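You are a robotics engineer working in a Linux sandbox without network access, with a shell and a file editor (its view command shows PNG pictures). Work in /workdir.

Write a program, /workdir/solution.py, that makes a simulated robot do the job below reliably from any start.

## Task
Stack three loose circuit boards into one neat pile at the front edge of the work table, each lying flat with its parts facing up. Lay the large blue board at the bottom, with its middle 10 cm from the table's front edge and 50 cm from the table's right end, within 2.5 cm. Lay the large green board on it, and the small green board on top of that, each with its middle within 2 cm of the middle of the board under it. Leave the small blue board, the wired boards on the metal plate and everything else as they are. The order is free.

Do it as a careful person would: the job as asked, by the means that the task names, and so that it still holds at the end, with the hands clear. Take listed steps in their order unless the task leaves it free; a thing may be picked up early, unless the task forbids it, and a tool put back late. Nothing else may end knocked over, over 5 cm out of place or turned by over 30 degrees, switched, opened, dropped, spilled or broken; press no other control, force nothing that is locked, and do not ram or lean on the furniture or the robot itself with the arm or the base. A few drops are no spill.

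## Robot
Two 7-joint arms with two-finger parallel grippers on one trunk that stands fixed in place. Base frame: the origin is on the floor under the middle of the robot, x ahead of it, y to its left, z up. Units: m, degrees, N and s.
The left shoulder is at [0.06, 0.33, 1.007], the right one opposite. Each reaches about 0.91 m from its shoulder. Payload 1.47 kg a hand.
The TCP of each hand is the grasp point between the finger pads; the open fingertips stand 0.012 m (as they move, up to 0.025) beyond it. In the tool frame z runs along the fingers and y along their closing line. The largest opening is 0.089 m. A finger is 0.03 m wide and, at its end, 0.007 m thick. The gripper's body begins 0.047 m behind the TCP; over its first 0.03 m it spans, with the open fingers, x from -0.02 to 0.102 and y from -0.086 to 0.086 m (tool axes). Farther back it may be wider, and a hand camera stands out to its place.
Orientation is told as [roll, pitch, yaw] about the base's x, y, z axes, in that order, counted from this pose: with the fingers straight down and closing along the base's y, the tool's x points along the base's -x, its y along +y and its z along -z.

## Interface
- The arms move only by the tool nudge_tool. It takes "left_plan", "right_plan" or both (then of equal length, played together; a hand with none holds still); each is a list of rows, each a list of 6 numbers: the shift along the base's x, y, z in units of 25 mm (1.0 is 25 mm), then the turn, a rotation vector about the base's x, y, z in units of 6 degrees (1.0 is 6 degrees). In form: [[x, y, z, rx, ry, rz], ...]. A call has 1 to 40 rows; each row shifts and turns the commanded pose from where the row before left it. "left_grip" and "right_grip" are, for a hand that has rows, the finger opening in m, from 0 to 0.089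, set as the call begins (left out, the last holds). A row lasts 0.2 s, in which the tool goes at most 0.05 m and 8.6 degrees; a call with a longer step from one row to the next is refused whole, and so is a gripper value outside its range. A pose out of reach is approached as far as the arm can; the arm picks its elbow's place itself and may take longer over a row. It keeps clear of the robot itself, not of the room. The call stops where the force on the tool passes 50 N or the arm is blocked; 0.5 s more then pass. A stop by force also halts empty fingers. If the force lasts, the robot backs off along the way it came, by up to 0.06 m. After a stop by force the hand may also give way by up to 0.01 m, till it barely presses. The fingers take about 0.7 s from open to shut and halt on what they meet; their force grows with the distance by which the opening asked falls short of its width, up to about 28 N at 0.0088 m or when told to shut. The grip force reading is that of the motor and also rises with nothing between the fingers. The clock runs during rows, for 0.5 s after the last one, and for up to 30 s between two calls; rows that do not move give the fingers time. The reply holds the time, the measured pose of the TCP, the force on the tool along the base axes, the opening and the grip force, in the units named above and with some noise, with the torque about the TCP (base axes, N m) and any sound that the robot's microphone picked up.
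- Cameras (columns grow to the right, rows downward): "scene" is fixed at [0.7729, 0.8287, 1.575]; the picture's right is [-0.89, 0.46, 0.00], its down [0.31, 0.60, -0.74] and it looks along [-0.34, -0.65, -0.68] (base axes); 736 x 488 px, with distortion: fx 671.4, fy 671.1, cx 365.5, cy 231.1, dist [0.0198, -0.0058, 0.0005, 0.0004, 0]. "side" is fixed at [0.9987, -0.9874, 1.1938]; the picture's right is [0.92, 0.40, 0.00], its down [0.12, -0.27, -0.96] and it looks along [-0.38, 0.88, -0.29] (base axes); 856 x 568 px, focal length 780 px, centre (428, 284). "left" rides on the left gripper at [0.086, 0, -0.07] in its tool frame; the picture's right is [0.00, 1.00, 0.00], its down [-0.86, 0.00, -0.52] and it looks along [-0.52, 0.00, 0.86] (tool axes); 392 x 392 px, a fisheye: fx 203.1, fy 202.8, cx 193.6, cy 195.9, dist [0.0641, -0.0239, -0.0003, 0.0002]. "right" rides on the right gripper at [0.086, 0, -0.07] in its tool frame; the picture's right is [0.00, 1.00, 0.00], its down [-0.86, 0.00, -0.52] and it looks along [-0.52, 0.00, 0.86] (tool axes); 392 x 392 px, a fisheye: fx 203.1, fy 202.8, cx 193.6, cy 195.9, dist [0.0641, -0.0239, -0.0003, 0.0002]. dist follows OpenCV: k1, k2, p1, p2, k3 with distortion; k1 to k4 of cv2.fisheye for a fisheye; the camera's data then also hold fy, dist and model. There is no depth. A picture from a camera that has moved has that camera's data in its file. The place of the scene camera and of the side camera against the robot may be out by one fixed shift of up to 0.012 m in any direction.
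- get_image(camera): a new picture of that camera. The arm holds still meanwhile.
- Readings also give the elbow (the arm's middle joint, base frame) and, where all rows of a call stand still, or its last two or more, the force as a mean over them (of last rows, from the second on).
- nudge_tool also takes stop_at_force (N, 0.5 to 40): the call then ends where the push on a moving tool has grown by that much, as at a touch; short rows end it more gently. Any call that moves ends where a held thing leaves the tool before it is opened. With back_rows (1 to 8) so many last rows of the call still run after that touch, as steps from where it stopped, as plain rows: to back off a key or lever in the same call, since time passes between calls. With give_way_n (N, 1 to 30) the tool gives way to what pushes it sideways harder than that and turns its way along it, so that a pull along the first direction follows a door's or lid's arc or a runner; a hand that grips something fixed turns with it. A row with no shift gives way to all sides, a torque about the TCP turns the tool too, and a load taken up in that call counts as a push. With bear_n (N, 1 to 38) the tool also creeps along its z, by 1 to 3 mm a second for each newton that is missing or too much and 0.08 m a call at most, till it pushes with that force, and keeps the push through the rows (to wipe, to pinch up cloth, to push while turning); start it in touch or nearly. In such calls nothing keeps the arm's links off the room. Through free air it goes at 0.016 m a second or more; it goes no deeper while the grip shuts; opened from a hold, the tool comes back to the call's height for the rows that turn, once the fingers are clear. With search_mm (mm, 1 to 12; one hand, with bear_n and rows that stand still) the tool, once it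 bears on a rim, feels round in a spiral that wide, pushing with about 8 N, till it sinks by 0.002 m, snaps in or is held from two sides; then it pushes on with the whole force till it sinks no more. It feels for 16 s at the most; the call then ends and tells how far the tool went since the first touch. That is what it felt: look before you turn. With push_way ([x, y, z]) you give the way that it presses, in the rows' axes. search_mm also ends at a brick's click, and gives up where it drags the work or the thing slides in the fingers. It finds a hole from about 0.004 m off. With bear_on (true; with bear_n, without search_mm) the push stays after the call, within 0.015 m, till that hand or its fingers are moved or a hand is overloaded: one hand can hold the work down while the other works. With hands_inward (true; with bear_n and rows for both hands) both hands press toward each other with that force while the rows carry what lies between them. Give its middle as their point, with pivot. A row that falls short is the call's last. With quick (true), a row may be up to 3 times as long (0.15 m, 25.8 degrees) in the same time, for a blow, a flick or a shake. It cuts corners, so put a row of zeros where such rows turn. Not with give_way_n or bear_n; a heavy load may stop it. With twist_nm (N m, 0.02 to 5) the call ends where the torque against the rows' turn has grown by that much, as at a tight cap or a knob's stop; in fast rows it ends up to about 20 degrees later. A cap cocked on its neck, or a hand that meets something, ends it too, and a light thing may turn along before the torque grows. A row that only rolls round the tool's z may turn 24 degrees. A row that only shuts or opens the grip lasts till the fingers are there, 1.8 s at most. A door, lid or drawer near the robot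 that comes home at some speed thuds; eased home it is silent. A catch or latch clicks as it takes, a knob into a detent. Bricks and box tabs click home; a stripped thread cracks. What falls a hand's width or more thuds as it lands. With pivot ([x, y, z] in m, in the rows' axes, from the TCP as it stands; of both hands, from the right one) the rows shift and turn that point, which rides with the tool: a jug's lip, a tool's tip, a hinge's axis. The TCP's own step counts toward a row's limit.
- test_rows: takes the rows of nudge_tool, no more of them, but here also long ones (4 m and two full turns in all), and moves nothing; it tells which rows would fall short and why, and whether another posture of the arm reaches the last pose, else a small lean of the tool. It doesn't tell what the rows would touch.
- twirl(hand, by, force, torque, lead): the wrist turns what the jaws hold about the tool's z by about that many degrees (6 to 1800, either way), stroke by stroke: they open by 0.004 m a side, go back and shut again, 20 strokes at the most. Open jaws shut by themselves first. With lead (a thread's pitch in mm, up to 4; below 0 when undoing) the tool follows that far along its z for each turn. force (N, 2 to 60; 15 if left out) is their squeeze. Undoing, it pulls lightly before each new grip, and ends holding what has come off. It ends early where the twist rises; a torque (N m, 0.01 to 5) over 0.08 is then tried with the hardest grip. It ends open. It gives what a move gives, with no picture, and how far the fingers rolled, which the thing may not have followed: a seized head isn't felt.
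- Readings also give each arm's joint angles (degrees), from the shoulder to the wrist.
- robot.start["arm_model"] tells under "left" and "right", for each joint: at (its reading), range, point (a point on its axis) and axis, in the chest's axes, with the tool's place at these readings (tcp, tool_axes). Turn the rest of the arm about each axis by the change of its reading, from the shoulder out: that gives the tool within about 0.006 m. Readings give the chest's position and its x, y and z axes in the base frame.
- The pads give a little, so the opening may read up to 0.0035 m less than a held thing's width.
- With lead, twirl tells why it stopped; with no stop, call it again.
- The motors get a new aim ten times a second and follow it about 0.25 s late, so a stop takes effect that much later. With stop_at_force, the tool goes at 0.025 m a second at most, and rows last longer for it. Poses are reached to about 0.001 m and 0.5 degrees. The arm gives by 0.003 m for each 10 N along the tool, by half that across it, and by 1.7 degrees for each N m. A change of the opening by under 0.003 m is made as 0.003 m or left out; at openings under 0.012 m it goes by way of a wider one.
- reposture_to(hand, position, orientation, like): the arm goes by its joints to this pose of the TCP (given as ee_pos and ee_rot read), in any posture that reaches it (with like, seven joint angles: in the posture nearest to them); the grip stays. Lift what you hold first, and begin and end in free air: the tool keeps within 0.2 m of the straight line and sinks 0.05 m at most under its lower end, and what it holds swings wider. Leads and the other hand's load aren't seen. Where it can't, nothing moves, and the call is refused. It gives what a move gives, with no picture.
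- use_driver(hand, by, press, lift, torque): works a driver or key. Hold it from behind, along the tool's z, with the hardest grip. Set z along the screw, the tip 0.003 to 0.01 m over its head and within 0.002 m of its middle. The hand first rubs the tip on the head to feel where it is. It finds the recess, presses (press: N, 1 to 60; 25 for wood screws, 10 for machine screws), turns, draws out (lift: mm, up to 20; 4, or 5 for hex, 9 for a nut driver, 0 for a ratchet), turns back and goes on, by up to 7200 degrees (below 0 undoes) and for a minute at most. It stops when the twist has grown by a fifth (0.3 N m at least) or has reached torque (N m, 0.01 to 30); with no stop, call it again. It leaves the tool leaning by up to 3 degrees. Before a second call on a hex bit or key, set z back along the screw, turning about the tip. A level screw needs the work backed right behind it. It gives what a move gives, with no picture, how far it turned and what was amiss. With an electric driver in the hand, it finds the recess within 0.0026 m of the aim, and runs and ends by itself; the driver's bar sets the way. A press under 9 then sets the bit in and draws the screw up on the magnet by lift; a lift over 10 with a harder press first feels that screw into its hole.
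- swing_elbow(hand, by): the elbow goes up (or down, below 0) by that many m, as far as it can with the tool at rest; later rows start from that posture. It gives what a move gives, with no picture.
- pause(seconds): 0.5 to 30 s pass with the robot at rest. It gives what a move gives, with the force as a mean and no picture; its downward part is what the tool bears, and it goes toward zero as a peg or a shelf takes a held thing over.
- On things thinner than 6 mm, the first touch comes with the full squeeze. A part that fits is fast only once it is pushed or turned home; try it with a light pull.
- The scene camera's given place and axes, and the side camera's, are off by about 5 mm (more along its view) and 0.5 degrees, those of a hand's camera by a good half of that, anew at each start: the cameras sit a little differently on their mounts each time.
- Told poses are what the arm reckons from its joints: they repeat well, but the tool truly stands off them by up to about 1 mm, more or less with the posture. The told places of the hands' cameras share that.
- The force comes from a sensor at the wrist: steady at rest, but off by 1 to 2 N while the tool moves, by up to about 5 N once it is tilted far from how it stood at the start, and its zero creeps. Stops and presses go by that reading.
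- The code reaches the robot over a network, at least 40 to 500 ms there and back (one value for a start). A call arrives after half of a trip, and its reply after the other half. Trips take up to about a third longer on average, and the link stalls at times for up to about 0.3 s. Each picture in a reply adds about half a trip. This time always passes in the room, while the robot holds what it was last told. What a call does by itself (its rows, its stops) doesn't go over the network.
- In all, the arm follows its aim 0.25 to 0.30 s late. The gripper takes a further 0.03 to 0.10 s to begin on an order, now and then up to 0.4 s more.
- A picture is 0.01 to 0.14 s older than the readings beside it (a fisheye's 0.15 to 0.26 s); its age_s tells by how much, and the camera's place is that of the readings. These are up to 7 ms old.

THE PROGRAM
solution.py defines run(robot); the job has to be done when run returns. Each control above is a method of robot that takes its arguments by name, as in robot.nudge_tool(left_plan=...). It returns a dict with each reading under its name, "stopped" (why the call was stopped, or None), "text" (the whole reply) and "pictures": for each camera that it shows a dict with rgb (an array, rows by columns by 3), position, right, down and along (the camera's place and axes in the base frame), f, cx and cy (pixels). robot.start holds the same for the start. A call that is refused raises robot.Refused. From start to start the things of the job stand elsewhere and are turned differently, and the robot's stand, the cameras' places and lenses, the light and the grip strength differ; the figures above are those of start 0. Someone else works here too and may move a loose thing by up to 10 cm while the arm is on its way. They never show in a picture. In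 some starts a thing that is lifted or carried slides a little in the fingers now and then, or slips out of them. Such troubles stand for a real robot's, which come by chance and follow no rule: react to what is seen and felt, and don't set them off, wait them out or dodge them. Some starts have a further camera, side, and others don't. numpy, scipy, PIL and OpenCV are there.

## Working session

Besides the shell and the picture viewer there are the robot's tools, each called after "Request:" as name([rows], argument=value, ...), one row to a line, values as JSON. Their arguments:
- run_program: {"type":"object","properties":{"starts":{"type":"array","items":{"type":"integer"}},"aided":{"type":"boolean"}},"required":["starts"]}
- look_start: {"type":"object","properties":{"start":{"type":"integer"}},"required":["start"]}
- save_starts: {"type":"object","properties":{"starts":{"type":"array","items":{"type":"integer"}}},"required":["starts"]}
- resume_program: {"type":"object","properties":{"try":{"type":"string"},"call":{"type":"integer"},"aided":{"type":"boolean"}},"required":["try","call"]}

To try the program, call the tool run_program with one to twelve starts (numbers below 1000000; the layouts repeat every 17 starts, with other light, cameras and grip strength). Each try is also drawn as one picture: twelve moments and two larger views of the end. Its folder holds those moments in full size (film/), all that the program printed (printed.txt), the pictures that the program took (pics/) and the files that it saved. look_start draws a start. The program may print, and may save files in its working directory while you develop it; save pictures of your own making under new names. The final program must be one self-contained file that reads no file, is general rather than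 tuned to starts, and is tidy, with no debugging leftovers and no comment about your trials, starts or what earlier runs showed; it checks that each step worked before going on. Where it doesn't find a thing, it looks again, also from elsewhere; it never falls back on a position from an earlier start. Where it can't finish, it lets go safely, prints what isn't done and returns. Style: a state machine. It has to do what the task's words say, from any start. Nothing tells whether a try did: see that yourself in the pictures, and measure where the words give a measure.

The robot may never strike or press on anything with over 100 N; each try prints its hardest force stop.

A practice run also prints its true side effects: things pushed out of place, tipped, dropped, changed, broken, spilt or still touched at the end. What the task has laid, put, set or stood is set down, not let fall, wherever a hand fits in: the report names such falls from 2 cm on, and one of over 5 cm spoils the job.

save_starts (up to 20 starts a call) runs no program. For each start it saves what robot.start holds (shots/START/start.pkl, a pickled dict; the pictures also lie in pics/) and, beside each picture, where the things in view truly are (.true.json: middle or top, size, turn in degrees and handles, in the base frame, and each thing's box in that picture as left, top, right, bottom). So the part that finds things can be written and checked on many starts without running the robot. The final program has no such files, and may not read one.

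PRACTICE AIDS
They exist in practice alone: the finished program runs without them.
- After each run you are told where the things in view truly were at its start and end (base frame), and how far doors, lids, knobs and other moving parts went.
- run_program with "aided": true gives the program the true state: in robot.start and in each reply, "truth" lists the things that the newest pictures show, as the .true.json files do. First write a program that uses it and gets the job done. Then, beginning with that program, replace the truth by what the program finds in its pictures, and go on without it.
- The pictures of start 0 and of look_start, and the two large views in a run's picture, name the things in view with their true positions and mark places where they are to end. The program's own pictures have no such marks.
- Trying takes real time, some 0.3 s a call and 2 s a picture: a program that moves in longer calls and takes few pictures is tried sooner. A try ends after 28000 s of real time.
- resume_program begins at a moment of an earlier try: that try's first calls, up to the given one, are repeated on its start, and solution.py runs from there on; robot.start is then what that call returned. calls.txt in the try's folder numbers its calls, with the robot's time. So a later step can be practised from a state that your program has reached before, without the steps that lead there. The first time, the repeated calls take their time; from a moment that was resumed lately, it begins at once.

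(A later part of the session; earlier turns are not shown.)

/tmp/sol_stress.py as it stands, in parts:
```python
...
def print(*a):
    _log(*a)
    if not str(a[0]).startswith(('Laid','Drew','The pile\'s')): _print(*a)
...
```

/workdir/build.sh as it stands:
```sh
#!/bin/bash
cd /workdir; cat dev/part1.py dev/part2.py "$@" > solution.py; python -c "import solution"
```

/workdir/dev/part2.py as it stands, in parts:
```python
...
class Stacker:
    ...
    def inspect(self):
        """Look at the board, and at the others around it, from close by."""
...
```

```bash
cd /workdir && sed -n 401,740p dev/part2.py; cat dev/debug.py dev/sum.py
```

```text
        print(f"Drew the {self.board.name} by {apart(arm.pose.at, start):.2f} m.")
        return State.INSPECT

    def pick(self):
        """Come down astride the ridge till the fingertips touch, and pinch it."""
        arm, ridge = self.plan.arm, self.plan.ridge
        self.fresh.clear()
        self.travel(arm, self.grasp_pose().raised(0.05), ASTRIDE)
        self.follow(arm)
        grasp = self.grasp_pose()
        arm.move(grasp.raised(0.018))
        if not arm.feel_down_to(grasp.at[2] - 0.012, 2.5):
            raise Trouble("the fingertips found nothing")
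        self.follow(arm)
        along, across, _ = arm.pose.local(self.grasp_pose().at)
        if abs(along) > 0.008 or abs(across) > (ASTRIDE - ridge.width) / 2:
            raise Trouble("its ridge is not between the fingers")
        plate_height = arm.pose.at[2] - self.plan.hold.at[2]
        arm.shift(ridge.hover * UP)
        arm.grip(0.0)
        self.laid.discard(self.board)
        self.check_grip()
        if not any(self.lies_on(self.board, other) for other in PILE):
            self.table_height = plate_height - PLATE_TOP
        self.lifted = [board for board in self.lifted if board is not self.board] + [self.board]
        return State.CARRY

    def carry(self):
        """Lift the board just clear of the others and bring it over its place, turning it last."""
        arm, start = self.plan.arm, self.poses[self.board]
        self.note_hold()
        self.carry_to(start)
        tool, release = arm.pose, self.plan.target.carrying(self.plan.hold)
        distance = apart(tool.at, release.at)
        if distance > 0.17:
            halt = release.at + 0.14 / distance * (tool.at - release.at)
            swung = Pose(halt, turn(arm.bearing(halt) - arm.bearing(tool.at)) @ tool.axes)
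            self.carry_to(swung.carrying(self.plan.hold.inverse()))
        view = self.carry_to(self.plan.target)
        if not self.parking:
            self.look_around(view)
            if not all(self.in_place(board) for board in PILE[:PILE.index(self.board)]):
                print(f"The pile has moved; putting the {self.board.name} back.")
                self.plan.target, self.parking = start, True
                self.carry_to(self.plan.target)
        return State.SET_DOWN

    def set_down(self):
        """Make up for any slide in the fingers, and lower the board till it rests."""
        self.hold_above(self.plan.target)
        too_high = self.let_go(self.height_in_pile(self.board) if not self.parking else self.table_height + PLATE_TOP)
        if not self.parking:
            self.placings[self.board] += 1
            self.laid.add(self.board)
            if abs(too_high) > 0.007:
                self.laid -= set(PILE[max(PILE.index(self.board) - (too_high < 0), 0):])
                raise Trouble("it did not come to rest at the right height")
        print(f"Laid the {self.board.name} down at {self.poses[self.board].at[:2].round(3)}.")
        return State.INSPECT

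    def recover(self):
        if self.holding:
            self.let_go(self.table_height + PLATE_TOP)
        self.fresh.clear()
        self.busy.rise_to(self.table_height + 0.1)
        if self.busy.wound_up:
            self.busy.go_to_rest()
        return State.INSPECT if self.table and self.board in self.poses else State.DECIDE

    def finish(self):
        try:
            if self.holding:
                self.let_go(self.table_height + PLATE_TOP)
            self.move_to_rest()
        except (Trouble, self.robot.Refused) as trouble:
            print(f"The hands could not go back to rest: {trouble}")
        undone = [board.name for board in PILE if not (board in self.laid and self.near_place(board))]
        print(f"Not in place: {', '.join(undone)}." if undone else "The three boards are stacked.")

    # ---- seeing

    def scene_view(self):
        return View(self.robot.get_image(camera="scene")["pictures"]["scene"])

    def look_far(self, view, board, centre, reach):
        pose = find(view, board, centre + PLATE_TOP * UP, reach)
        if pose:
            self.poses[board] = pose
        return pose

    def look_close(self, view, board):
        """Find a board near its last place, however it has come to lie."""
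        last, covers = self.poses[board], self.covers(board)
        guesses = [last]
        for level in (BLUE, SMALL):
            for rough in rough_poses(view, board, lifted(last.at, self.height_in_pile(level)), 0.15, covers)[:3]:
                guesses += self.ways_to_lie(view, board, rough)
        pose = best_pose(view, board, guesses, covers)
        if pose:
            self.poses[board] = pose
        return pose

    def ways_to_lie(self, view, board, pose):
        """Poses that look much like a level one: at each height of the pile, or leaning on another board."""
        poses = [Pose(view.in_line(pose.at, self.height_in_pile(level)), pose.axes) for level in PILE]
        near = [where.at for other, where in self.poses.items()
                if other is not board and 0.02 < apart(where.at, pose.at) < other.radius + board.radius]
        for tilt in (0.17, 0.35) if near else ():
            hinge = np.cross(np.mean(near, axis=0) - pose.at, UP)
            lean = Rotation.from_rotvec(tilt * hinge / (np.linalg.norm(hinge) + 1e-9)).as_matrix()
            poses.append(Pose(view.in_line(pose.at, poses[0].at[2] + tilt * board.half[1]), lean @ pose.axes))
        return poses

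    def look_around(self, view):
        """Bring the other boards that show in a view up to date."""
        for board in sorted(set(self.poses) - {self.board}, key=lambda board: -self.poses[board].at[2]):
            last, covers = self.poses[board], self.covers(board)
            if apart(last.at, self.poses[self.board].at) > 0.15:
                continue
            pose = track(view, board, last, covers)
            stray = stray_plate(view, board, last, covers) if covers and not pose else None
            if pose and not (covers and apart(pose.at, last.at) < 0.005):
                self.poses[board] = pose
            elif stray is not None:
                last.at = last.at + (stray - last.at) / 2
        if self.table:
            self.table.note_bare(view, [board.outline(self.poses[board], 0.004) for board in self.fresh])

    def follow(self, arm):
        """Check from the hand's present place that the board is still where it was.

        If it was missed there before and has since been seen unmoved, this view is not to be trusted."""
        last = self.poses[self.board]
        pose = track(arm.look(), self.board, last)
        if pose and apart(pose.at, last.at) < 0.012 and abs(unwrap(pose.yaw - last.yaw, 0.0)) < 10.0:
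            self.poses[self.board] = pose
        elif self.lost_at is None or apart(self.lost_at, last.at) > 0.005:
            self.lost_at = last.at.copy()
            raise Trouble("it is no longer where it was")

    # ---- planning

    def lies_on(self, upper, lower):
        """Whether two boards overlap with that one on top; in doubt, the one lifted later is."""
        if upper is lower or upper not in self.poses or lower not in self.poses:
            return False
        shared = overlap(upper.outline(self.poses[upper], -0.002), lower.outline(self.poses[lower], -0.002))
        if shared is None:
            return False
        rank = {board: place for place, board in enumerate(self.lifted, 1)}
        gap = self.poses[upper].height_at(shared) - self.poses[lower].height_at(shared)
        return gap + 0.005 * np.sign(rank.get(upper, 0) - rank.get(lower, 0)) > 0.0

    def covers(self, board):
        return [(other, self.poses[other]) for other in PILE if self.lies_on(other, board)]

    def height_in_pile(self, board):
        return self.table_height + PLATE_TOP + sum(below.seat[2] + PLATE_TOP for below in PILE[:PILE.index(board)])

    def seat(self, board):
        """Where a board belongs: on the table's site, or on the parts of the board under it."""
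        if board is BLUE:
            return Pose(lifted(self.table.site.at, self.height_in_pile(board)), self.table.site.axes)
        base = PILE[PILE.index(board) - 1]
        return Pose(lifted(self.poses[base].world(base.seat), self.height_in_pile(board)), turn(self.poses[base].yaw))

    def near_place(self, board):
        """Whether a board lies flat on what belongs under it, as near to the middle as the job asks."""
        level = PILE.index(board)
        if any(needed not in self.poses for needed in PILE[:level + 1]):
            return False
        pose, below = self.poses[board], self.poses[PILE[level - 1]] if level else self.table.site
        return apart(pose.at, below.at) < 0.017 and pose.tilt < 10.0

    def in_place(self, board):
        """Whether a board was laid where it belongs; with much to spare while that is worth a new try."""
        if board not in self.laid or not self.near_place(board):
            return False
        if self.placings[board] >= self.MOST_PLACINGS or self.covers(board):
            return True
        pose = self.poses[board]
        return apart(pose.world(board.balance), self.seat(board).at) < 0.007 and pose.tilt < 7.0

    def first_to_move(self, due):
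        """The board to move so that the due one gets to its place, and whether it is only in the way."""
        site = BLUE.outline(self.table.site, 0.015)
        intruders = [board for board in PILE[PILE.index(due) + 1:]
                     if board in self.poses and overlap(board.outline(self.poses[board]), site) is not None]
        board = intruders[0] if intruders else due
        for _ in PILE:
            board = next((other for other in PILE if self.lies_on(other, board)), board)
        return board, bool(intruders) or board is not due

    def others(self, margin=0.0):
        return [board.outline(pose, margin) for board, pose in self.poses.items() if board is not self.board]

    def targets(self):
        """The poses in which the board may be laid down, each with a cost."""
        if self.parking:
            pose = self.poses[self.board]
            crowding = self.table.crowding(self.board.outline(pose, 0.025),
                                           self.others() + [BLUE.outline(self.table.site, 0.02)])
            places, costs = self.table.points[::5, ::5].reshape(-1, 3), crowding[::5, ::5].ravel()
            return [(Pose(place + PLATE_TOP * UP, turn(pose.yaw + by)), cost / 5 + 10 * apart(place, pose.at))
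                    for place, cost in zip(places, costs) if cost < 20 for by in (0.0, 180.0)]
        return [(self.seat(self.board).carrying(Pose(-turn(by) @ self.board.balance, turn(by))), cost)
                for by, cost in self.TURNS_IN_PILE[self.board].items()]

    def plan_move(self, pose, targets, spare=0.0):
        """The easiest way for one arm to take the board at that pose to one of the targets, or None."""
        neighbours = [(board.outline(other), other.at[2] + board.top - 0.008
                       if self.lies_on(self.board, board) and not spare else np.inf)
                      for board, other in self.poses.items() if board is not self.board]
        options = []
        for arm, ridge, side in product(self.arms, self.board.ridges, (90.0, -90.0)):
            hold = Pose(np.array([ridge.x, ridge.y, ridge.floor + fingertip(ASTRIDE)]), turn(side) @ DOWN)
            grasp = pose.levelled().carrying(hold)
            if not (arm.reaches(grasp, spare) and arm.reaches(grasp.raised(0.05), spare)):
                continue
            fingers = grasp.world(lifted(rectangle(0.018 + spare, ASTRIDE / 2 + 0.013 + spare), 0.0))
            tips = grasp.at[2] - fingertip(ASTRIDE)
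            if any(top > tips and overlap(fingers, outline) is not None for outline, top in neighbours):
                continue
            body = grasp.world(lifted(rectangle(0.065, 0.05) + [0.045, 0.0], 0.0))
            effort = (3.0 * self.table.clutter(body) + 200.0 * ridge.floor + 5.0 * apart(grasp.at, arm.shoulder)
                      + 0.3 * self.failures[arm, ridge, side])
            for target, cost in targets:
                release = target.carrying(hold)
                if arm.reaches(release) and arm.reaches(release.raised(0.03)):
                    turning = abs(arm.twist(release) - arm.twist(grasp)) + abs(arm.twist(grasp)) / 2
                    stretch = max(apart(release.at, arm.shoulder) - 0.68, 0.0)
                    options.append((cost + effort + turning / 150.0 + 30.0 * stretch,
                                    Plan(arm, ridge, side, hold, target)))
        return min(options, key=lambda option: option[0])[1] if options else None

    def grasp_pose(self):
        return self.poses[self.board].levelled().carrying(self.plan.hold)

    def drawing_spot(self, arm):
        """The point of the board to set the fingertip on: its usual spot, or one nearer to the arm."""
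        pose = self.poses[self.board]
        toward = lifted(pose.local(arm.shoulder), 0.0)
        for nearer in np.arange(0.0, min(self.board.half) - 0.007, 0.005):
            spot = self.board.spot + nearer * toward / np.linalg.norm(toward)
            if arm.fingertip_on(pose.world(spot)):
                return spot
        raise Trouble("it lies out of reach")

    def drawing_route(self, arm):
        """The cheapest way for the board's middle, round what is in the way, to a place to pick it from."""
        pose, targets = self.poses[self.board], self.targets()
        points = self.table.points.reshape(-1, 3)
        crowding = self.table.crowding(self.board.outline(pose, 0.01), self.others())
        distances = np.linalg.norm((self.table.points - arm.shoulder)[..., :2], axis=-1)
        too_far = distances > max(apart(pose.at, arm.shoulder) + 0.005, 0.8)
        costs, before = self.table.routes(pose.at, 0.1 * crowding + 100.0 * too_far)
        in_the_way = [] if self.board is BLUE else [BLUE.outline(self.table.site, 0.015)]
        costs += 2.0 * self.table.crowding(self.board.outline(pose, 0.015), self.others() + in_the_way).ravel()
        for cell in np.argsort(costs)[:6000:2]:
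            if before[cell] >= 0 and self.plan_move(Pose(lifted(points[cell], pose.at[2]), pose.axes), targets, 0.012):
                route = [cell]
                while before[route[-1]] >= 0:
                    route.append(before[route[-1]])
                return gaussian_filter1d(points[route[::-1]], 1.5, axis=0, mode="nearest")
        raise Trouble("there is no free way to draw it along")

    # ---- moving

    def nearest_arm(self, place):
        return min(self.arms, key=lambda arm: apart(place, arm.shoulder) - 0.05 * (arm is self.busy))

    def travel(self, arm, pose, opening):
        """Bring an empty hand to a pose above the table, with the other one at rest."""
        if arm is not self.busy:
            self.move_to_rest()
            self.busy = arm
        arm.rise_to(self.table_height + 0.08)
        arm.move(pose, opening)

    def move_to_rest(self):
        self.busy.rise_to(self.table_height + 0.08)
        self.busy.go_to_rest()

    def check_grip(self):
        self.holding = 0.002 < self.plan.arm.opening < 0.014
        if not self.holding:
            raise Trouble("it is not in the fingers")

    def note_hold(self):
        """Take from the board's seen pose how it sits in the fingers; how deep it sits was felt."""
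        hold, ridge = self.poses[self.board].levelled().relative(self.plan.arm.pose), self.plan.ridge
        self.plan.hold = Pose(lifted(hold.at, ridge.floor + ridge.hover + fingertip(0.0)), hold.axes)

    def hold_above(self, pose):
        """Bring the held board above a pose, level and just clear of the other boards."""
        arm = self.plan.arm
        others = [board for board in self.poses if board is not self.board]
        tallest = max((sum(PLATE_TOP + board.top for board in others if board is top or self.lies_on(top, board))
                       for top in others), default=0.0)
        height = self.table_height + max(tallest, 0.012) + 0.008 + PLATE_TOP
        try:
            arm.move(Pose(lifted(pose.at, height), turn(pose.yaw)).carrying(self.plan.hold), stride=0.015)
        finally:
            self.poses[self.board] = arm.pose.carrying(self.plan.hold.inverse())
            self.check_grip()

    def carry_to(self, pose):
        """Bring the held board above a pose and see how it sits in the fingers there."""
        self.hold_above(pose)
        view = self.plan.arm.look()
        seen = track(view, self.board, self.poses[self.board])
        if seen:
            self.poses[self.board] = seen
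            self.note_hold()
        return view

    def let_go(self, expected):
        """Lower the held board till it rests, and open; how far above the expected height it came to rest."""
        arm = self.plan.arm
        lowest = self.table_height + fingertip(0.0) - 0.006
        for force in (2.0, 2.5):
            arm.feel_down_to(lowest, force)
            self.poses[self.board] = arm.pose.carrying(self.plan.hold.inverse())
            self.check_grip()
            if self.poses[self.board].at[2] < expected + 0.004:
                break
        arm.grip(self.plan.ridge.width + 0.009)
        self.holding = False
        arm.rise_to(arm.pose.at[2] + 0.05)
        return self.poses[self.board].at[2] - expected


def run(robot):
    Stacker(robot).run()


# ======== DEBUG
import pickle as _pk
def _log(*a):
    with open('log.txt','a') as f: _print(*a,file=f)
_print=print
def print(*a):
    _log(*a)
    if not str(a[0]).startswith(('Laid','Drew','The pile\'s')): _print(*a)
_T={}; _N={'video board':BLUE,'sound board':GREEN,'serial board':SMALL}; _cnt=[0]; _S=[None]; _state=['']
class _R:
    def __init__(s,r): s.r=r; s.start=r.start; s.Refused=r.Refused; s.note(r.start)
    def note(s,rep):
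        for t in rep.get('truth',[]) or []: _T[t['name']]=t
        return rep
    def nudge_tool(s,**k):
        rep=s.note(s.r.nudge_tool(**k)); h='left' if 'left_plan' in k else 'right'
        if True: _log('   ',round(rep['time_s'],1),h[0],len(k[h+'_plan']),rep[h+'_ee_pos'],rep[h+'_ee_rot'],rep[h+'_ft_force'],rep[h+'_width'],[round(v) for v in rep[h+'_joint angles']],(rep['stopped'] or '')[:120])
        return rep
    def reposture_to(s,**k):
        h=k['hand']
        try: rep=s.note(s.r.reposture_to(**k))
        except s.Refused as e: _log('  reposture refused',e); raise
        _log('   ',round(rep['time_s'],1),h[0],0,rep[h+'_ee_pos'],rep[h+'_ee_rot'],rep[h+'_ft_force'],rep[h+'_width'],[round(v) for v in rep[h+'_joint angles']],'REPOSTURE',(rep['stopped'] or '')[:120]); return rep
    def __getattr__(s,n):
        f=getattr(s.r,n); return lambda **k: s.note(f(**k))
_VERBOSE=False
_look=Arm.look
def _look2(s):
    v=_look(s); _cnt[0]+=1; S=_S[0]
    _pk.dump(dict(pic=v.picture,truth=dict(_T),last={k:x for k,x in s.readings.items() if k not in('pictures','truth')},shift=s.camera_shift,
        poses={b.name:(p.at.copy(),p.axes.copy()) for b,p in S.poses.items()},board=S.board.name,height=S.table_height),open(f'p{_cnt[0]:02d}_{s.side}_{_state[0]}.pkl','wb'))
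    return v
Arm.look=_look2
def _wrap(name):
    f=getattr(Stacker,name)
    def g(s):
        _S[0]=s; _state[0]=name
        try: return f(s)
        finally:
            if name!='decide':
                out=''
                for n,b in _N.items():
                    if b in s.poses and (b is s.board or name=='finish'):
                        p=s.poses[b]; out+=' %s %s y%.0f t%.1f'%(n[:3],p.at.round(3),p.yaw,p.tilt)
                        if n in _T: t=_T[n]; out+=' | err %s true t%s z%s'%(np.round(1e3*(p.at[:2]-t['centre'][:2])),t['tilt'],t['foot_top_z'])
                if name=='calibrate': out+=' shift %s h %.4f'%([None if a.camera_shift is None else np.round(1e3*a.camera_shift[:2],1).tolist() for a in s.arms],s.table_height)
                _log('  [%s %s p%d %.0fs]'%(name,s.busy.side[0],_cnt[0],s.busy.readings['time_s'])+out)
    setattr(Stacker,name,g)
for _s in State: _wrap(_s.name.lower())
_lg=Stacker.let_go
def _lg2(s,e):
    r=_lg(s,e); _log('  rest %s %.1f table %.4f'%(s.board.name,1e3*r,s.table_height)); return r
Stacker.let_go=_lg2
def run(robot):
    Stacker(_R(robot)).run()
import sys,glob,re,pickle,numpy as np,collections
for d in sorted(sum([glob.glob('/workdir/runs/'+p) for p in sys.argv[1:]],[])):
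    L=open(d+'/log.txt').read()
    st=collections.Counter(re.findall(r'\n  \[(\w+) ',L)); 
    D=pickle.load(open(sorted(glob.glob(d+'/p*.pkl'),key=lambda f:int(re.search(r'/p(\d+)_',f)[1]))[-1],'rb')); T=D['truth']
    def rel(a,b):
        a,b=T[a],T[b]; y=np.radians(b['yaw']); v=np.array(a['centre'][:2])-b['centre'][:2]
        return '%s %d t%d'%(np.round(1e3*np.array([v[0]*np.cos(y)+v[1]*np.sin(y),-v[0]*np.sin(y)+v[1]*np.cos(y)])).astype(int), round((a['yaw']-b['yaw']+45)%360-45), a['tilt'])
    tb=T['work table']['centre']; e=np.round(1e3*(np.array(T['video board']['centre'][:2])-[tb[0]-.344,tb[1]-.35])).astype(int)
    print(d[18:].replace('start',''),'blue',e,'green',rel('sound board','video board'),'small',rel('serial board','sound board'),'|',*[f'{k[:4]}{st[k]}' for k in('search','draw','pick','set_down','recover')])
```

```bash
cd /workdir && ./build.sh dev/debug.py dev/scen.py dev/s_all.py && tail -3 solution.py
```

```text
def run(robot):
    r=_R(robot); _scenario(robot)(r); Stacker(r).run()
_SCEN=[s_blind,s_moved1,s_moved2,s_intruder]
```

Request:
run_program(starts=[143,149,142,146,140,141,145,150], aided=true)

```text
start 143: the program ran to its end; ended at 299 s after 181 calls; force stops 0; side effects: none; picture: runs/015_start143/film.png
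truly, at the start (base frame, m): video board middle [0.636, 0.182, 0.767], turned 44.0 degrees; work table middle [0.944, 0.3, 0.38], turned -90.0 degrees; sound board middle [0.649, -0.293, 0.767], turned -48.0 degrees; serial board middle [0.751, -0.04, 0.764], turned 35.0 degrees; flux brush middle [0.769, -0.26, 0.766], turned -90.0 degrees; dead logic chip middle [0.795, -0.37, 0.768], turned -95.0 degrees; scrap tray middle [0.795, -0.39, 0.77], turned -90.0 degrees; dead logic chip middle [0.797, -0.39, 0.768], turned -89.0 degrees; dead logic chip middle [0.799, -0.41, 0.768], turned -83.0 degrees; debug probe middle [0.778, 0.046, 0.764], turned -90.0 degrees
truly, at the end (base frame, m): video board middle [0.6, -0.053, 0.767], turned 0.0 degrees; work table middle [0.944, 0.3, 0.38], turned -90.0 degrees; sound board middle [0.601, -0.053, 0.779], turned 0.0 degrees; serial board middle [0.605, -0.057, 0.786], turned 90.0 degrees; flux brush middle [0.769, -0.26, 0.766], turned -90.0 degrees; dead logic chip middle [0.795, -0.37, 0.768], turned -95.0 degrees; scrap tray middle [0.795, -0.39, 0.77], turned -90.0 degrees; dead logic chip middle [0.797, -0.39, 0.768], turned -89.0 degrees; dead logic chip middle [0.799, -0.41, 0.768], turned -83.0 degrees
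SCENARIO moved large green board [ 0.016 -0.051  0.   ]
SET_DOWN, large green board: it did not come to rest at the right height
The three boards are stacked.

start 149: the program ran to its end; ended at 423 s after 224 calls; force stops 0; side effects: none; picture: runs/015_start149/film.png
truly, at the start (base frame, m): video board middle [0.657, 0.208, 0.767], turned -126.0 degrees; work table middle [0.944, 0.35, 0.38], turned -90.0 degrees; sound board middle [0.623, -0.258, 0.767], turned -102.0 degrees; serial board middle [0.761, -0.043, 0.764], turned 1.0 degrees; flux brush middle [0.769, -0.21, 0.766], turned -90.0 degrees; dead logic chip middle [0.797, -0.34, 0.768], turned -89.0 degrees; scrap tray middle [0.795, -0.34, 0.77], turned -90.0 degrees; dead logic chip middle [0.799, -0.36, 0.768], turned -83.0 degrees; debug probe middle [0.778, 0.096, 0.764], turned -90.0 degrees; glass dish middle [0.81, -0.44, 0.772], turned -90.0 degrees; orange jumper wire middle [0.859, 0.251, 0.849]; cream debug wire middle [0.836, 0.181, 0.782]; green debug wire middle [0.84, 0.178, 0.785]; blue debug wire middle [0.839, 0.18, 0.78]; long white jumper wire middle [0.877, 0.282, 0.864]; purple debug wire middle [0.842, 0.178, 0.778]
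truly, at the end (base frame, m): video board middle [0.603, 0.002, 0.77], turned -176.0 degrees; work table middle [0.944, 0.35, 0.38], turned -90.0 degrees; sound board middle [0.602, 0.001, 0.783], turned -180.0 degrees; serial board middle [0.612, 0.0, 0.764], turned 4.0 degrees; dead logic chip middle [0.799, -0.36, 0.768], turned -83.0 degrees; scrap tray middle [0.795, -0.34, 0.77], turned -90.0 degrees; dead logic chip middle [0.797, -0.34, 0.768], turned -89.0 degrees; flux brush middle [0.769, -0.21, 0.766], turned -90.0 degrees; glass dish middle [0.81, -0.44, 0.772], turned -90.0 degrees
truly, parts that move: supply output key slides from 0 (shut) to 2 (open) mm: -0 at the start, -0 to -0 on the way, -0 at the end; heat dial turns from 0 (shut) to 270 (open) degrees: 0 at the start, 0 to 0 on the way, 0 at the end; fume fan power key slides from 0 (shut) to 2 (open) mm: -0 at the start, -0 to -0 on the way, -0 at the end
SCENARIO intruder small green board [0.014 0.001 0.   ]
Not in place: large blue board, large green board, small green board.
SURVEY, large blue board: the left hand fell short of its pose
CALIBRATE, large blue board: the right hand fell short of its pose
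SET_DOWN, large blue board: it did not come to rest at the right height
CARRY, large green board: it is not in the fingers
SET_DOWN, large green board: it did not come to rest at the right height
The small green board is nowhere to be seen.
Not in place: small green board.

start 142: the program ran to its end; ended at 513 s after 289 calls; force stops 0; side effects: none; picture: runs/015_start142/film.png
truly, at the start (base frame, m): video board middle [0.748, 0.203, 0.767], turned 163.0 degrees; work table middle [0.994, 0.35, 0.38], turned -90.0 degrees; sound board middle [0.726, -0.301, 0.767], turned 51.0 degrees; serial board middle [0.806, -0.062, 0.764], turned -129.0 degrees
truly, at the end (base frame, m): video board middle [0.651, -0.003, 0.767], turned 180.0 degrees; work table middle [0.994, 0.35, 0.38], turned -90.0 degrees; sound board middle [0.652, -0.002, 0.779], turned 0.0 degrees; serial board middle [0.652, -0.003, 0.786], turned -89.0 degrees
SCENARIO moved large green board [-0.     0.059  0.   ]
PICK, large green board: it is no longer where it was
CARRY, large green board: it is not in the fingers
The pile has moved; putting the large green board back.
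CARRY, large blue board: it is not in the fingers
CARRY, small green board: it is not in the fingers
CARRY, small green board: it is not in the fingers
CARRY, small green board: it is not in the fingers
The three boards are stacked.

start 146: the program ran to its end; ended at 449 s after 240 calls; force stops 0; side effects: none; picture: runs/015_start146/film.png
truly, at the start (base frame, m): video board middle [0.719, 0.242, 0.767], turned 147.0 degrees; work table middle [0.994, 0.4, 0.38], turned -90.0 degrees; sound board middle [0.666, -0.173, 0.767], turned 167.0 degrees; serial board middle [0.8, -0.02, 0.764], turned -80.0 degrees; flux brush middle [0.818, -0.16, 0.766], turned -90.0 degrees
truly, at the end (base frame, m): video board middle [0.649, 0.05, 0.767], turned 0.0 degrees; work table middle [0.994, 0.4, 0.38], turned -90.0 degrees; sound board middle [0.651, 0.05, 0.779], turned 179.0 degrees; serial board middle [0.648, 0.056, 0.786], turned -91.0 degrees
PICK, large blue board: it is no longer where it was
SCENARIO moved small green board [-0.004 -0.053  0.   ]
The pile has moved; putting the small green board back.
CARRY, large blue board: it is not in the fingers
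The three boards are stacked.

start 140: the program ran to its end; ended at 280 s after 162 calls; force stops 0; side effects: none; picture: runs/015_start140/film.png
truly, at the start (base frame, m): video board middle [0.668, 0.185, 0.767], turned -113.0 degrees; work table middle [0.944, 0.3, 0.38], turned -90.0 degrees; sound board middle [0.659, -0.303, 0.767], turned 7.0 degrees; serial board middle [0.75, -0.101, 0.764], turned 72.0 degrees; flux brush middle [0.768, -0.26, 0.766], turned -90.0 degrees; dead logic chip middle [0.795, -0.37, 0.768], turned -95.0 degrees; scrap tray middle [0.795, -0.39, 0.77], turned -90.0 degrees; dead logic chip middle [0.797, -0.39, 0.768], turned -89.0 degrees; dead logic chip middle [0.799, -0.41, 0.768], turned -83.0 degrees; glass dish middle [0.81, -0.49, 0.772], turned -90.0 degrees; debug probe middle [0.778, 0.046, 0.764], turned -90.0 degrees; orange jumper wire middle [0.859, 0.2, 0.849]; cream debug wire middle [0.836, 0.131, 0.782]; green debug wire middle [0.84, 0.128, 0.785]; blue debug wire middle [0.839, 0.13, 0.78]; adapter board middle [0.88, -0.43, 0.765], turned -82.0 degrees
truly, at the end (base frame, m): video board middle [0.602, -0.05, 0.767], turned -180.0 degrees; work table middle [0.944, 0.3, 0.38], turned -90.0 degrees; sound board middle [0.602, -0.048, 0.779], turned 1.0 degrees; serial board middle [0.606, -0.053, 0.786], turned 90.0 degrees; flux brush middle [0.768, -0.26, 0.766], turned -90.0 degrees; dead logic chip middle [0.795, -0.37, 0.768], turned -95.0 degrees; scrap tray middle [0.795, -0.39, 0.77], turned -90.0 degrees; dead logic chip middle [0.797, -0.39, 0.768], turned -89.0 degrees; dead logic chip middle [0.799, -0.41, 0.768], turned -83.0 degrees; glass dish middle [0.81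, -0.49, 0.772], turned -90.0 degrees
SCENARIO moved large green board [0.006 0.042 0.   ]
The three boards are stacked.

start 141: the program ran to its end; ended at 387 s after 173 calls; force stops 0; side effects: none; picture: runs/015_start141/film.png
truly, at the start (base frame, m): video board middle [0.715, 0.148, 0.767], turned -60.0 degrees; work table middle [0.994, 0.3, 0.38], turned -90.0 degrees; sound board middle [0.673, -0.326, 0.767], turned -58.0 degrees; serial board middle [0.811, -0.11, 0.764], turned -109.0 degrees; debug probe middle [0.828, 0.046, 0.764], turned -90.0 degrees
truly, at the end (base frame, m): video board middle [0.651, -0.049, 0.777], turned 1.0 degrees; work table middle [0.994, 0.3, 0.38], turned -90.0 degrees; sound board middle [0.646, -0.11, 0.767], turned -41.0 degrees; serial board middle [0.811, -0.11, 0.764], turned -109.0 degrees
truly, parts that move: supply output key slides from 0 (shut) to 2 (open) mm: -0 at the start, -0 to -0 on the way, -0 at the end; voltage dial turns from 0 (shut) to 270 (open) degrees: 0 at the start, 0 to 0 on the way, 0 at the end
SCENARIO intruder large green board [-0.002 -0.057  0.   ]
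Not in place: large blue board, large green board, small green board.
SURVEY, large blue board: the left hand fell short of its pose
CALIBRATE, large blue board: the right hand fell short of its pose
PICK, large blue board: it is no longer where it was
SET_DOWN, large blue board: it did not come to rest at the right height
The large green board is nowhere to be seen.
Not in place: large green board, small green board.

start 145: the program ran to its end; ended at 359 s after 173 calls; force stops 0; side effects: none; picture: runs/015_start145/film.png
truly, at the start (base frame, m): video board middle [0.689, 0.232, 0.767], turned 86.0 degrees; work table middle [0.994, 0.35, 0.38], turned -90.0 degrees; sound board middle [0.669, -0.264, 0.767], turned 99.0 degrees; serial board middle [0.8, -0.07, 0.764], turned -80.0 degrees
truly, at the end (base frame, m): video board middle [0.651, 0.001, 0.776], turned 1.0 degrees; work table middle [0.994, 0.35, 0.38], turned -90.0 degrees; sound board middle [0.646, -0.053, 0.767], turned 125.0 degrees; serial board middle [0.8, -0.07, 0.764], turned -80.0 degrees
SCENARIO intruder large green board [-0.005 -0.052  0.   ]
Not in place: large blue board, large green board, small green board.
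SURVEY, large blue board: the left hand fell short of its pose
CALIBRATE, large blue board: the right hand fell short of its pose
SET_DOWN, large blue board: it did not come to rest at the right height
PICK, large blue board: its ridge is not between the fingers
The large green board is nowhere to be seen.
Not in place: large green board, small green board.

start 150: the program ran to its end; ended at 469 s after 267 calls; force stops 0; side effects: none; picture: runs/015_start150/film.png
truly, at the start (base frame, m): video board middle [0.762, 0.221, 0.767], turned 87.0 degrees; work table middle [1.044, 0.35, 0.38], turned -90.0 degrees; sound board middle [0.768, -0.268, 0.767], turned -93.0 degrees; serial board middle [0.853, -0.003, 0.764], turned 89.0 degrees; flux brush middle [0.868, -0.21, 0.766], turned -90.0 degrees; dead logic chip middle [0.895, -0.32, 0.768], turned -95.0 degrees; scrap tray middle [0.895, -0.34, 0.77], turned -90.0 degrees; dead logic chip middle [0.897, -0.34, 0.768], turned -89.0 degrees
truly, at the end (base frame, m): video board middle [0.702, 0.002, 0.771], turned -3.0 degrees; work table middle [1.044, 0.35, 0.38], turned -90.0 degrees; sound board middle [0.697, -0.002, 0.784], turned 179.0 degrees; serial board middle [0.693, -0.015, 0.764], turned 170.0 degrees
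SCENARIO intruder small green board [-0.009 -0.017  0.   ]
CARRY, small green board: it is not in the fingers
PICK, small green board: it is no longer where it was
Not in place: large blue board, large green board, small green board.
SURVEY, large blue board: the left hand fell short of its pose
CALIBRATE, large blue board: the right hand fell short of its pose
CALIBRATE, large blue board: the right hand fell short of its pose
CALIBRATE, large blue board: the right hand fell short of its pose
CALIBRATE, large blue board: the right hand fell short of its pose
CALIBRATE, large blue board: the right hand fell short of its pose
CALIBRATE, large blue board: the right hand fell short of its pose
CALIBRATE, large blue board: the right hand fell short of its pose
CALIBRATE, large blue board: the right hand fell short of its pose
CALIBRATE, large blue board: the right hand fell short of its pose
CALIBRATE, large blue board: the right hand fell short of its pose
CALIBRATE, large blue board: the right hand fell short of its pose
CALIBRATE, large blue board: the right hand fell short of its pose
CARRY, large blue board: it is not in the fingers
CARRY, large green board: it is not in the fingers
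The small green board is nowhere to be seen.
Not in place: small green board.
```

```bash
cd /workdir && for s in 145 149; do echo == $s; grep -E '^  \[|^[A-Z]|DROP|rest' runs/015_start$s/log.txt | grep -v recover | cut -c1-135; done
```

```text
== 145
SCENARIO intruder large green board [-0.005 -0.052  0.   ]
  [survey l p0 5s] vid [0.689 0.243 0.755] y86 t0.0 | err [-0. 11.] true t0 z[0.76, 0.773]
  [calibrate l p4 31s] vid [0.69  0.231 0.763] y86 t0.7 | err [ 1. -1.] true t0 z[0.76, 0.773] shift [[-1.2, -0.2], None] h 0.7586
  [calibrate r p8 54s] sou [ 0.669 -0.266  0.76 ] y99 t0.9 | err [ 0. -2.] true t0 z[0.76, 0.773] shift [[-1.2, -0.2], [3.4, 2.1]] h 0.
The pile's place is at [ 0.65  -0.002].
  [measure_table r p11 67s] sou [ 0.669 -0.266  0.76 ] y99 t0.9 | err [ 0. -2.] true t0 z[0.76, 0.773]
  [inspect r p12 69s] sou [ 0.669 -0.266  0.76 ] y98 t0.9 | err [ 0. -2.] true t0 z[0.76, 0.773]
  [pick r p14 80s] sou [ 0.668 -0.267  0.76 ] y98 t0.9 | err [-1. -4.] true t0 z[0.76, 0.773]
  [carry r p17 87s] sou [ 0.645 -0.055  0.782] y124 t0.6 | err [-0. -3.] true t0 z[0.782, 0.795]
  rest large green board 0.1 table 0.7573
Laid the large green board down at [ 0.646 -0.055].
  [set_down r p17 96s] sou [ 0.646 -0.055  0.762] y124 t0.0 | err [-0. -3.] true t0 z[0.76, 0.773]
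Not in place: large blue board, large green board, small green board.
  [finish r p17 100s] vid [0.69  0.231 0.763] y86 t0.7 | err [ 1. -1.] true t0 z[0.76, 0.773] sou [ 0.646 -0.055  0.762] y124 t0.0 | er
  [survey l p17 105s]
SURVEY, large blue board: the left hand fell short of its pose
  [search l p18 111s] vid [0.691 0.231 0.764] y86 t0.2 | err [ 2. -1.] true t0 z[0.76, 0.773]
  [calibrate l p22 130s] vid [0.69  0.231 0.762] y86 t0.2 | err [ 1. -1.] true t0 z[0.76, 0.773] shift [[-0.9, -0.3], None] h 0.7572
  [calibrate r p22 139s] vid [0.69  0.231 0.762] y86 t0.2 | err [ 1. -1.] true t0 z[0.76, 0.773] shift [[-0.9, -0.3], None] h 0.7572
CALIBRATE, large blue board: the right hand fell short of its pose
  [calibrate r p26 164s] vid [0.687 0.226 0.767] y86 t0.6 | err [-2. -6.] true t0 z[0.76, 0.773] shift [[-0.9, -0.3], [-0.1, 2.1]] h 0.
The pile's place is at [ 0.65  -0.001].
  [measure_table r p29 179s] vid [0.687 0.226 0.767] y86 t0.6 | err [-2. -6.] true t0 z[0.76, 0.773]
  [inspect l p30 184s] vid [0.69  0.231 0.761] y86 t0.7 | err [ 1. -1.] true t0 z[0.76, 0.773]
  [pick l p32 195s] vid [0.689 0.231 0.761] y86 t0.7 | err [ 0. -4.] true t0 z[0.76, 0.773]
  [carry l p35 201s] vid [ 0.65  -0.001  0.781] y-0 t0.4 | err [ 1. -1.] true t0 z[0.779, 0.793]
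  rest large blue board 12.7 table 0.7590
  [set_down l p35 209s] vid [ 0.65  -0.001  0.776] y-1 t0.0 | err [ 0. -1.] true t11 z[0.759, 0.793]
SET_DOWN, large blue board: it did not come to rest at the right height
  [inspect l p36 213s] vid [ 0.649 -0.002  0.772] y-1 t9.3 | err [-1. -2.] true t11 z[0.759, 0.793]
  [pick r p38 230s] vid [ 0.649 -0.004  0.778] y2 t11.6 | err [ 1. -6.] true t12 z[0.759, 0.801]
PICK, large blue board: its ridge is not between the fingers
  [inspect r p39 235s] vid [ 0.645 -0.003  0.77 ] y2 t8.6 | err [-5. -4.] true t11 z[0.759, 0.793]
  [pick l p41 256s] vid [0.649 0.002 0.775] y5 t7.0 | err [-3.  0.] true t13 z[0.759, 0.796]
  [carry l p43 259s] vid [ 0.651 -0.001  0.792] y-0 t0.3 | err [ 1. -1.] true t0 z[0.789, 0.803]
  rest large blue board 2.8 table 0.7723
Laid the large blue board down at [ 0.65  -0.001].
  [set_down l p43 267s] vid [ 0.65  -0.001  0.78 ] y-0 t0.1 | err [-1. -1.] true t10 z[0.759, 0.793]
  [inspect l p44 272s] vid [ 0.651 -0.001  0.772] y-1 t9.7 | err [-0. -1.] true t10 z[0.759, 0.793]
  [pick l p46 287s] vid [0.65  0.001 0.776] y2 t12.2 | err [-2. -1.] true t11 z[0.759, 0.795]
  [carry l p48 291s] vid [ 0.652 -0.001  0.798] y1 t7.7 | err [ 1. -1.] true t8 z[0.786, 0.818]
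  rest large blue board 2.0 table 0.7724
Laid the large blue board down at [ 0.65  -0.001].
  [set_down l p48 300s] vid [ 0.65  -0.001  0.779] y-0 t0.1 | err [-1. -2.] true t10 z[0.759, 0.793]
  [inspect l p49 304s] vid [ 0.651 -0.001  0.772] y0 t9.7 | err [-0. -2.] true t10 z[0.759, 0.793]
The large green board is nowhere to be seen.
  [search r p57 357s]
Not in place: large green board, small green board.
  [finish r p57 359s] vid [ 0.651 -0.001  0.772] y0 t9.7 | err [-0. -2.] true t10 z[0.759, 0.793]
== 149
SCENARIO intruder small green board [0.014 0.001 0.   ]
  [survey l p0 5s] vid [0.657 0.214 0.755] y-126 t0.0 | err [-0.  6.] true t0 z[0.76, 0.773]
  [calibrate l p4 31s] vid [0.656 0.208 0.762] y-126 t0.2 | err [-1. -0.] true t0 z[0.76, 0.773] shift [[-1.9, -0.1], None] h 0.7576
  [calibrate r p8 54s] sou [ 0.623 -0.257  0.761] y-102 t0.5 | err [0. 1.] true t0 z[0.76, 0.773] shift [[-1.9, -0.1], [3.6, 1.7]] h 0.
The pile's place is at [0.598 0.   ].
  [measure_table r p11 67s] sou [ 0.623 -0.257  0.761] y-102 t0.5 | err [0. 1.] true t0 z[0.76, 0.773]
  [inspect r p12 71s] ser [ 0.761 -0.043  0.76 ] y1 t1.7 | err [0. 0.] true t0 z[0.76, 0.767]
Drew the small green board by 0.09 m.
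  [draw r p13 94s] ser [ 0.699 -0.112  0.76 ] y1 t1.7 | err [-6. -3.] true t0 z[0.76, 0.767]
  [inspect r p14 98s] ser [ 0.705 -0.108  0.76 ] y1 t1.7 | err [1. 1.] true t0 z[0.76, 0.767]
  [pick r p16 110s] ser [ 0.705 -0.108  0.762] y1 t0.5 | err [-0.  1.] true t0 z[0.76, 0.767]
  [carry r p18 114s] ser [0.612 0.001 0.784] y4 t0.3 | err [1. 1.] true t0 z[0.78, 0.788]
  rest small green board 0.1 table 0.7586
Laid the small green board down at [0.613 0.002].
  [set_down r p18 124s] ser [0.613 0.002 0.763] y4 t0.1 | err [2. 2.] true t0 z[0.76, 0.767]
Not in place: large blue board, large green board, small green board.
  [finish r p18 128s] vid [0.656 0.208 0.762] y-126 t0.2 | err [-1. -0.] true t0 z[0.76, 0.773] sou [ 0.623 -0.257  0.761] y-102 t0.5 |
  [survey l p18 133s]
SURVEY, large blue board: the left hand fell short of its pose
  [search l p19 140s] vid [0.653 0.21  0.755] y-126 t0.0 | err [-4.  2.] true t0 z[0.76, 0.773]
  [calibrate l p23 159s] vid [0.656 0.207 0.763] y-126 t0.4 | err [-1. -1.] true t0 z[0.76, 0.773] shift [[-1.5, -0.2], None] h 0.7580
  [calibrate r p23 168s] vid [0.656 0.207 0.763] y-126 t0.4 | err [-1. -1.] true t0 z[0.76, 0.773] shift [[-1.5, -0.2], None] h 0.7580
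CALIBRATE, large blue board: the right hand fell short of its pose
  [calibrate r p27 193s] vid [0.656 0.209 0.762] y-126 t0.4 | err [-1.  1.] true t0 z[0.76, 0.773] shift [[-1.5, -0.2], [3.0, 1.6]] h 0
The pile's place is at [0.598 0.002].
  [measure_table r p30 207s] vid [0.656 0.209 0.762] y-126 t0.4 | err [-1.  1.] true t0 z[0.76, 0.773]
  [inspect l p31 212s] vid [0.656 0.207 0.762] y-126 t0.0 | err [-1. -1.] true t0 z[0.76, 0.773]
  [pick l p33 224s] vid [0.657 0.207 0.763] y-126 t0.5 | err [-0. -1.] true t0 z[0.76, 0.773]
  [carry l p36 231s] vid [0.598 0.001 0.783] y-180 t0.1 | err [-0. -1.] true t0 z[0.779, 0.793]
  rest large blue board 7.3 table 0.7591
  [set_down l p36 240s] vid [0.599 0.002 0.771] y-180 t0.0 | err [-0. -1.] true t5 z[0.759, 0.781]
SET_DOWN, large blue board: it did not come to rest at the right height
  [inspect l p37 244s] vid [0.599 0.003 0.767] y180 t4.5 | err [-0. -0.] true t5 z[0.759, 0.781]
  [pick r p39 261s] vid [0.6   0.004 0.767] y180 t4.5 | err [-1.  1.] true t5 z[0.759, 0.781]
  [carry r p41 263s] vid [0.598 0.002 0.789] y180 t0.2 | err [-0.  1.] true t1 z[0.786, 0.8]
  rest large blue board -0.7 table 0.7656
Laid the large blue board down at [0.599 0.002].
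  [set_down r p41 273s] vid [0.599 0.002 0.769] y180 t0.0 | err [-3.  1.] true t5 z[0.759, 0.782]
  [inspect r p42 276s] vid [0.603 0.001 0.766] y-180 t3.8 | err [1. 0.] true t5 z[0.759, 0.782]
  [search r p44 290s] sou [ 0.623 -0.257  0.764] y-101 t1.0 | err [-0.  1.] true t0 z[0.76, 0.773]
  [inspect r p45 292s] sou [ 0.623 -0.256  0.761] y-102 t0.4 | err [0. 2.] true t0 z[0.76, 0.773]
  [pick r p47 304s] sou [ 0.623 -0.258  0.762] y-102 t0.4 | err [-0.  0.] true t0 z[0.76, 0.773]
  [carry r p48 307s] sou [ 0.581 -0.143  0.784] y-89 t0.3 | err [-15.  41.] true t0 z[0.76, 0.773]
CARRY, large green board: it is not in the fingers
  [inspect r p49 311s] sou [ 0.596 -0.183  0.76 ] y-94 t0.7 | err [-0.  1.] true t0 z[0.76, 0.773]
  [pick r p51 322s] sou [ 0.596 -0.184  0.762] y-94 t0.6 | err [-0.  0.] true t0 z[0.76, 0.773]
  [carry r p53 327s] sou [0.6   0.003 0.785] y-178 t3.5 | err [-2.  1.] true t4 z[0.777, 0.801]
  rest large green board 7.3 table 0.7586
  [set_down r p53 334s] sou [0.603 0.002 0.783] y180 t0.2 | err [-3.  3.] true t5 z[0.772, 0.794]
SET_DOWN, large green board: it did not come to rest at the right height
  [inspect r p54 339s] sou [ 0.605 -0.     0.778] y-178 t3.9 | err [-1.  1.] true t5 z[0.772, 0.794]
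  [pick r p56 352s] sou [ 0.607 -0.     0.779] y-178 t3.8 | err [1. 1.] true t5 z[0.772, 0.794]
  [carry r p58 354s] sou [0.602 0.001 0.783] y-180 t0.3 | err [0. 0.] true t1 z[0.781, 0.796]
  rest large green board 2.4 table 0.7586
Laid the large green board down at [0.602 0.002].
  [set_down r p58 362s] sou [0.602 0.002 0.778] y-180 t0.6 | err [-0.  1.] true t5 z[0.772, 0.794]
  [inspect r p59 366s] sou [0.602 0.002 0.777] y-179 t3.7 | err [-0.  1.] true t5 z[0.772, 0.794]
The small green board is nowhere to be seen.
  [search r p67 422s]
Not in place: small green board.
  [finish r p67 423s] vid [0.603 0.001 0.766] y-180 t3.8 | err [-0. -1.] true t5 z[0.76, 0.781] sou [0.602 0.002 0.777] y-179 t3.7 | er
```

```bash
cd /workdir && cat > dev/rests.py <<'E'
import sys,glob,re,numpy as np,collections
R=collections.defaultdict(list)
for d in sorted(sum([glob.glob('/workdir/runs/'+p) for p in sys.argv[1:]],[])):
    try: L=open(d+'/log.txt').read()
    except: continue
    for m in re.finditer(r'  rest (.*?) board (\S+) table (\S+)\n(?:Laid.*\n)?  \[set_down (\w).*?true t(\d+) z\[(\S+), (\S+)\]\n(?:.*\n)*?  \[inspect.*? t(\S+) \|.*?true t(\d+) z\[(\S+), (\S+)\]',L):
        R[m[1]].append((float(m[2]),float(m[3]),int(m[9]),float(m[10]),float(m[8]),d[14:]))
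for k,v in R.items():
    print(k,len(v))
    a=np.array([x[:5] for x in v]); ok=a[:,2]<=1
    print('  level: rest pct',np.percentile(a[ok,0],[0,5,50,95,100]).round(1),'table',np.percentile(a[ok,1],[0,50,100]),'seen tilt',np.percentile(a[ok,4],[50,90,100]))
    for x in v:
        if x[2]>1 or abs(x[0])>3 or x[4]>2.5: print('    ',x)
E
python dev/rests.py '00[789]*' '01[0-5]*'
```

```text
large blue 59
  level: rest pct [-0.1  0.   0.4  2.2  6.7] table [0.7574  0.75855 0.7612 ] seen tilt [0.25 0.7  0.8 ]
     (6.7, 0.7583, 0, 0.76, 0.5, '011_start128')
     (3.2, 0.7584, 0, 0.76, 0.8, '013_start126')
     (13.1, 0.7581, 11, 0.759, 8.9, '015_start141')
     (4.2, 0.771, 11, 0.759, 9.5, '015_start141')
     (4.7, 0.771, 11, 0.759, 8.8, '015_start141')
     (12.7, 0.759, 11, 0.759, 9.3, '015_start145')
     (2.8, 0.7723, 10, 0.759, 9.7, '015_start145')
     (2.0, 0.7724, 10, 0.759, 9.7, '015_start145')
     (7.3, 0.7591, 5, 0.759, 4.5, '015_start149')
     (-0.7, 0.7656, 5, 0.759, 3.8, '015_start149')
     (6.6, 0.7582, 4, 0.759, 0.0, '015_start150')
large green 65
  level: rest pct [-0.2  0.   0.7  3.6  7.6] table [0.7573 0.7585 0.76  ] seen tilt [0.4 1.2 1.9]
     (4.1, 0.7587, 0, 0.772, 1.1, '008_start13')
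     (3.1, 0.7588, 0, 0.772, 0.1, '008_start16')
     (3.4, 0.76, 0, 0.772, 1.4, '009_start118')
     (3.6, 0.7598, 0, 0.772, 0.5, '010_start121')
     (1.5, 0.7585, 14, 0.759, 13.8, '015_start140')
     (7.6, 0.7587, 0, 0.76, 0.5, '015_start142')
     (8.2, 0.7584, 8, 0.759, 7.6, '015_start143')
     (3.9, 0.7585, 0, 0.772, 0.4, '015_start143')
     (0.6, 0.7583, 12, 0.759, 10.2, '015_start146')
     (7.3, 0.7586, 5, 0.772, 3.9, '015_start149')
     (2.4, 0.7586, 5, 0.772, 3.7, '015_start149')
     (6.8, 0.7582, 4, 0.773, 3.9, '015_start150')
small green 51
  level: rest pct [-0.7 -0.6  0.2  1.9  3.1] table [0.7575 0.7584 0.76  ] seen tilt [0.1  1.43 4.3 ]
     (3.1, 0.7586, 1, 0.782, 1.4, '008_start10')
     (0.6, 0.7584, 5, 0.779, 0.2, '008_start13')
     (0.5, 0.7588, 0, 0.782, 4.3, '008_start16')
     (1.2, 0.7586, 5, 0.778, 0.0, '008_start9')
     (0.1, 0.7596, 0, 0.782, 2.9, '009_start102')
     (2.6, 0.7583, 5, 0.779, 0.6, '011_start126')
     (3.5, 0.7585, 4, 0.78, 0.1, '011_start129')
     (-0.4, 0.7585, 5, 0.779, 0.0, '011_start129')
     (0.3, 0.7587, 4, 0.78, 0.0, '011_start133')
     (0.1, 0.7584, 4, 0.779, 1.0, '013_start126')
     (1.8, 0.7584, 4, 0.779, 1.7, '013_start126')
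     (-0.7, 0.7583, 5, 0.778, 1.4, '014_start126')
     (3.8, 0.7583, 4, 0.78, 0.0, '014_start130')
     (0.7, 0.7584, 5, 0.778, 0.0, '014_start135')
```

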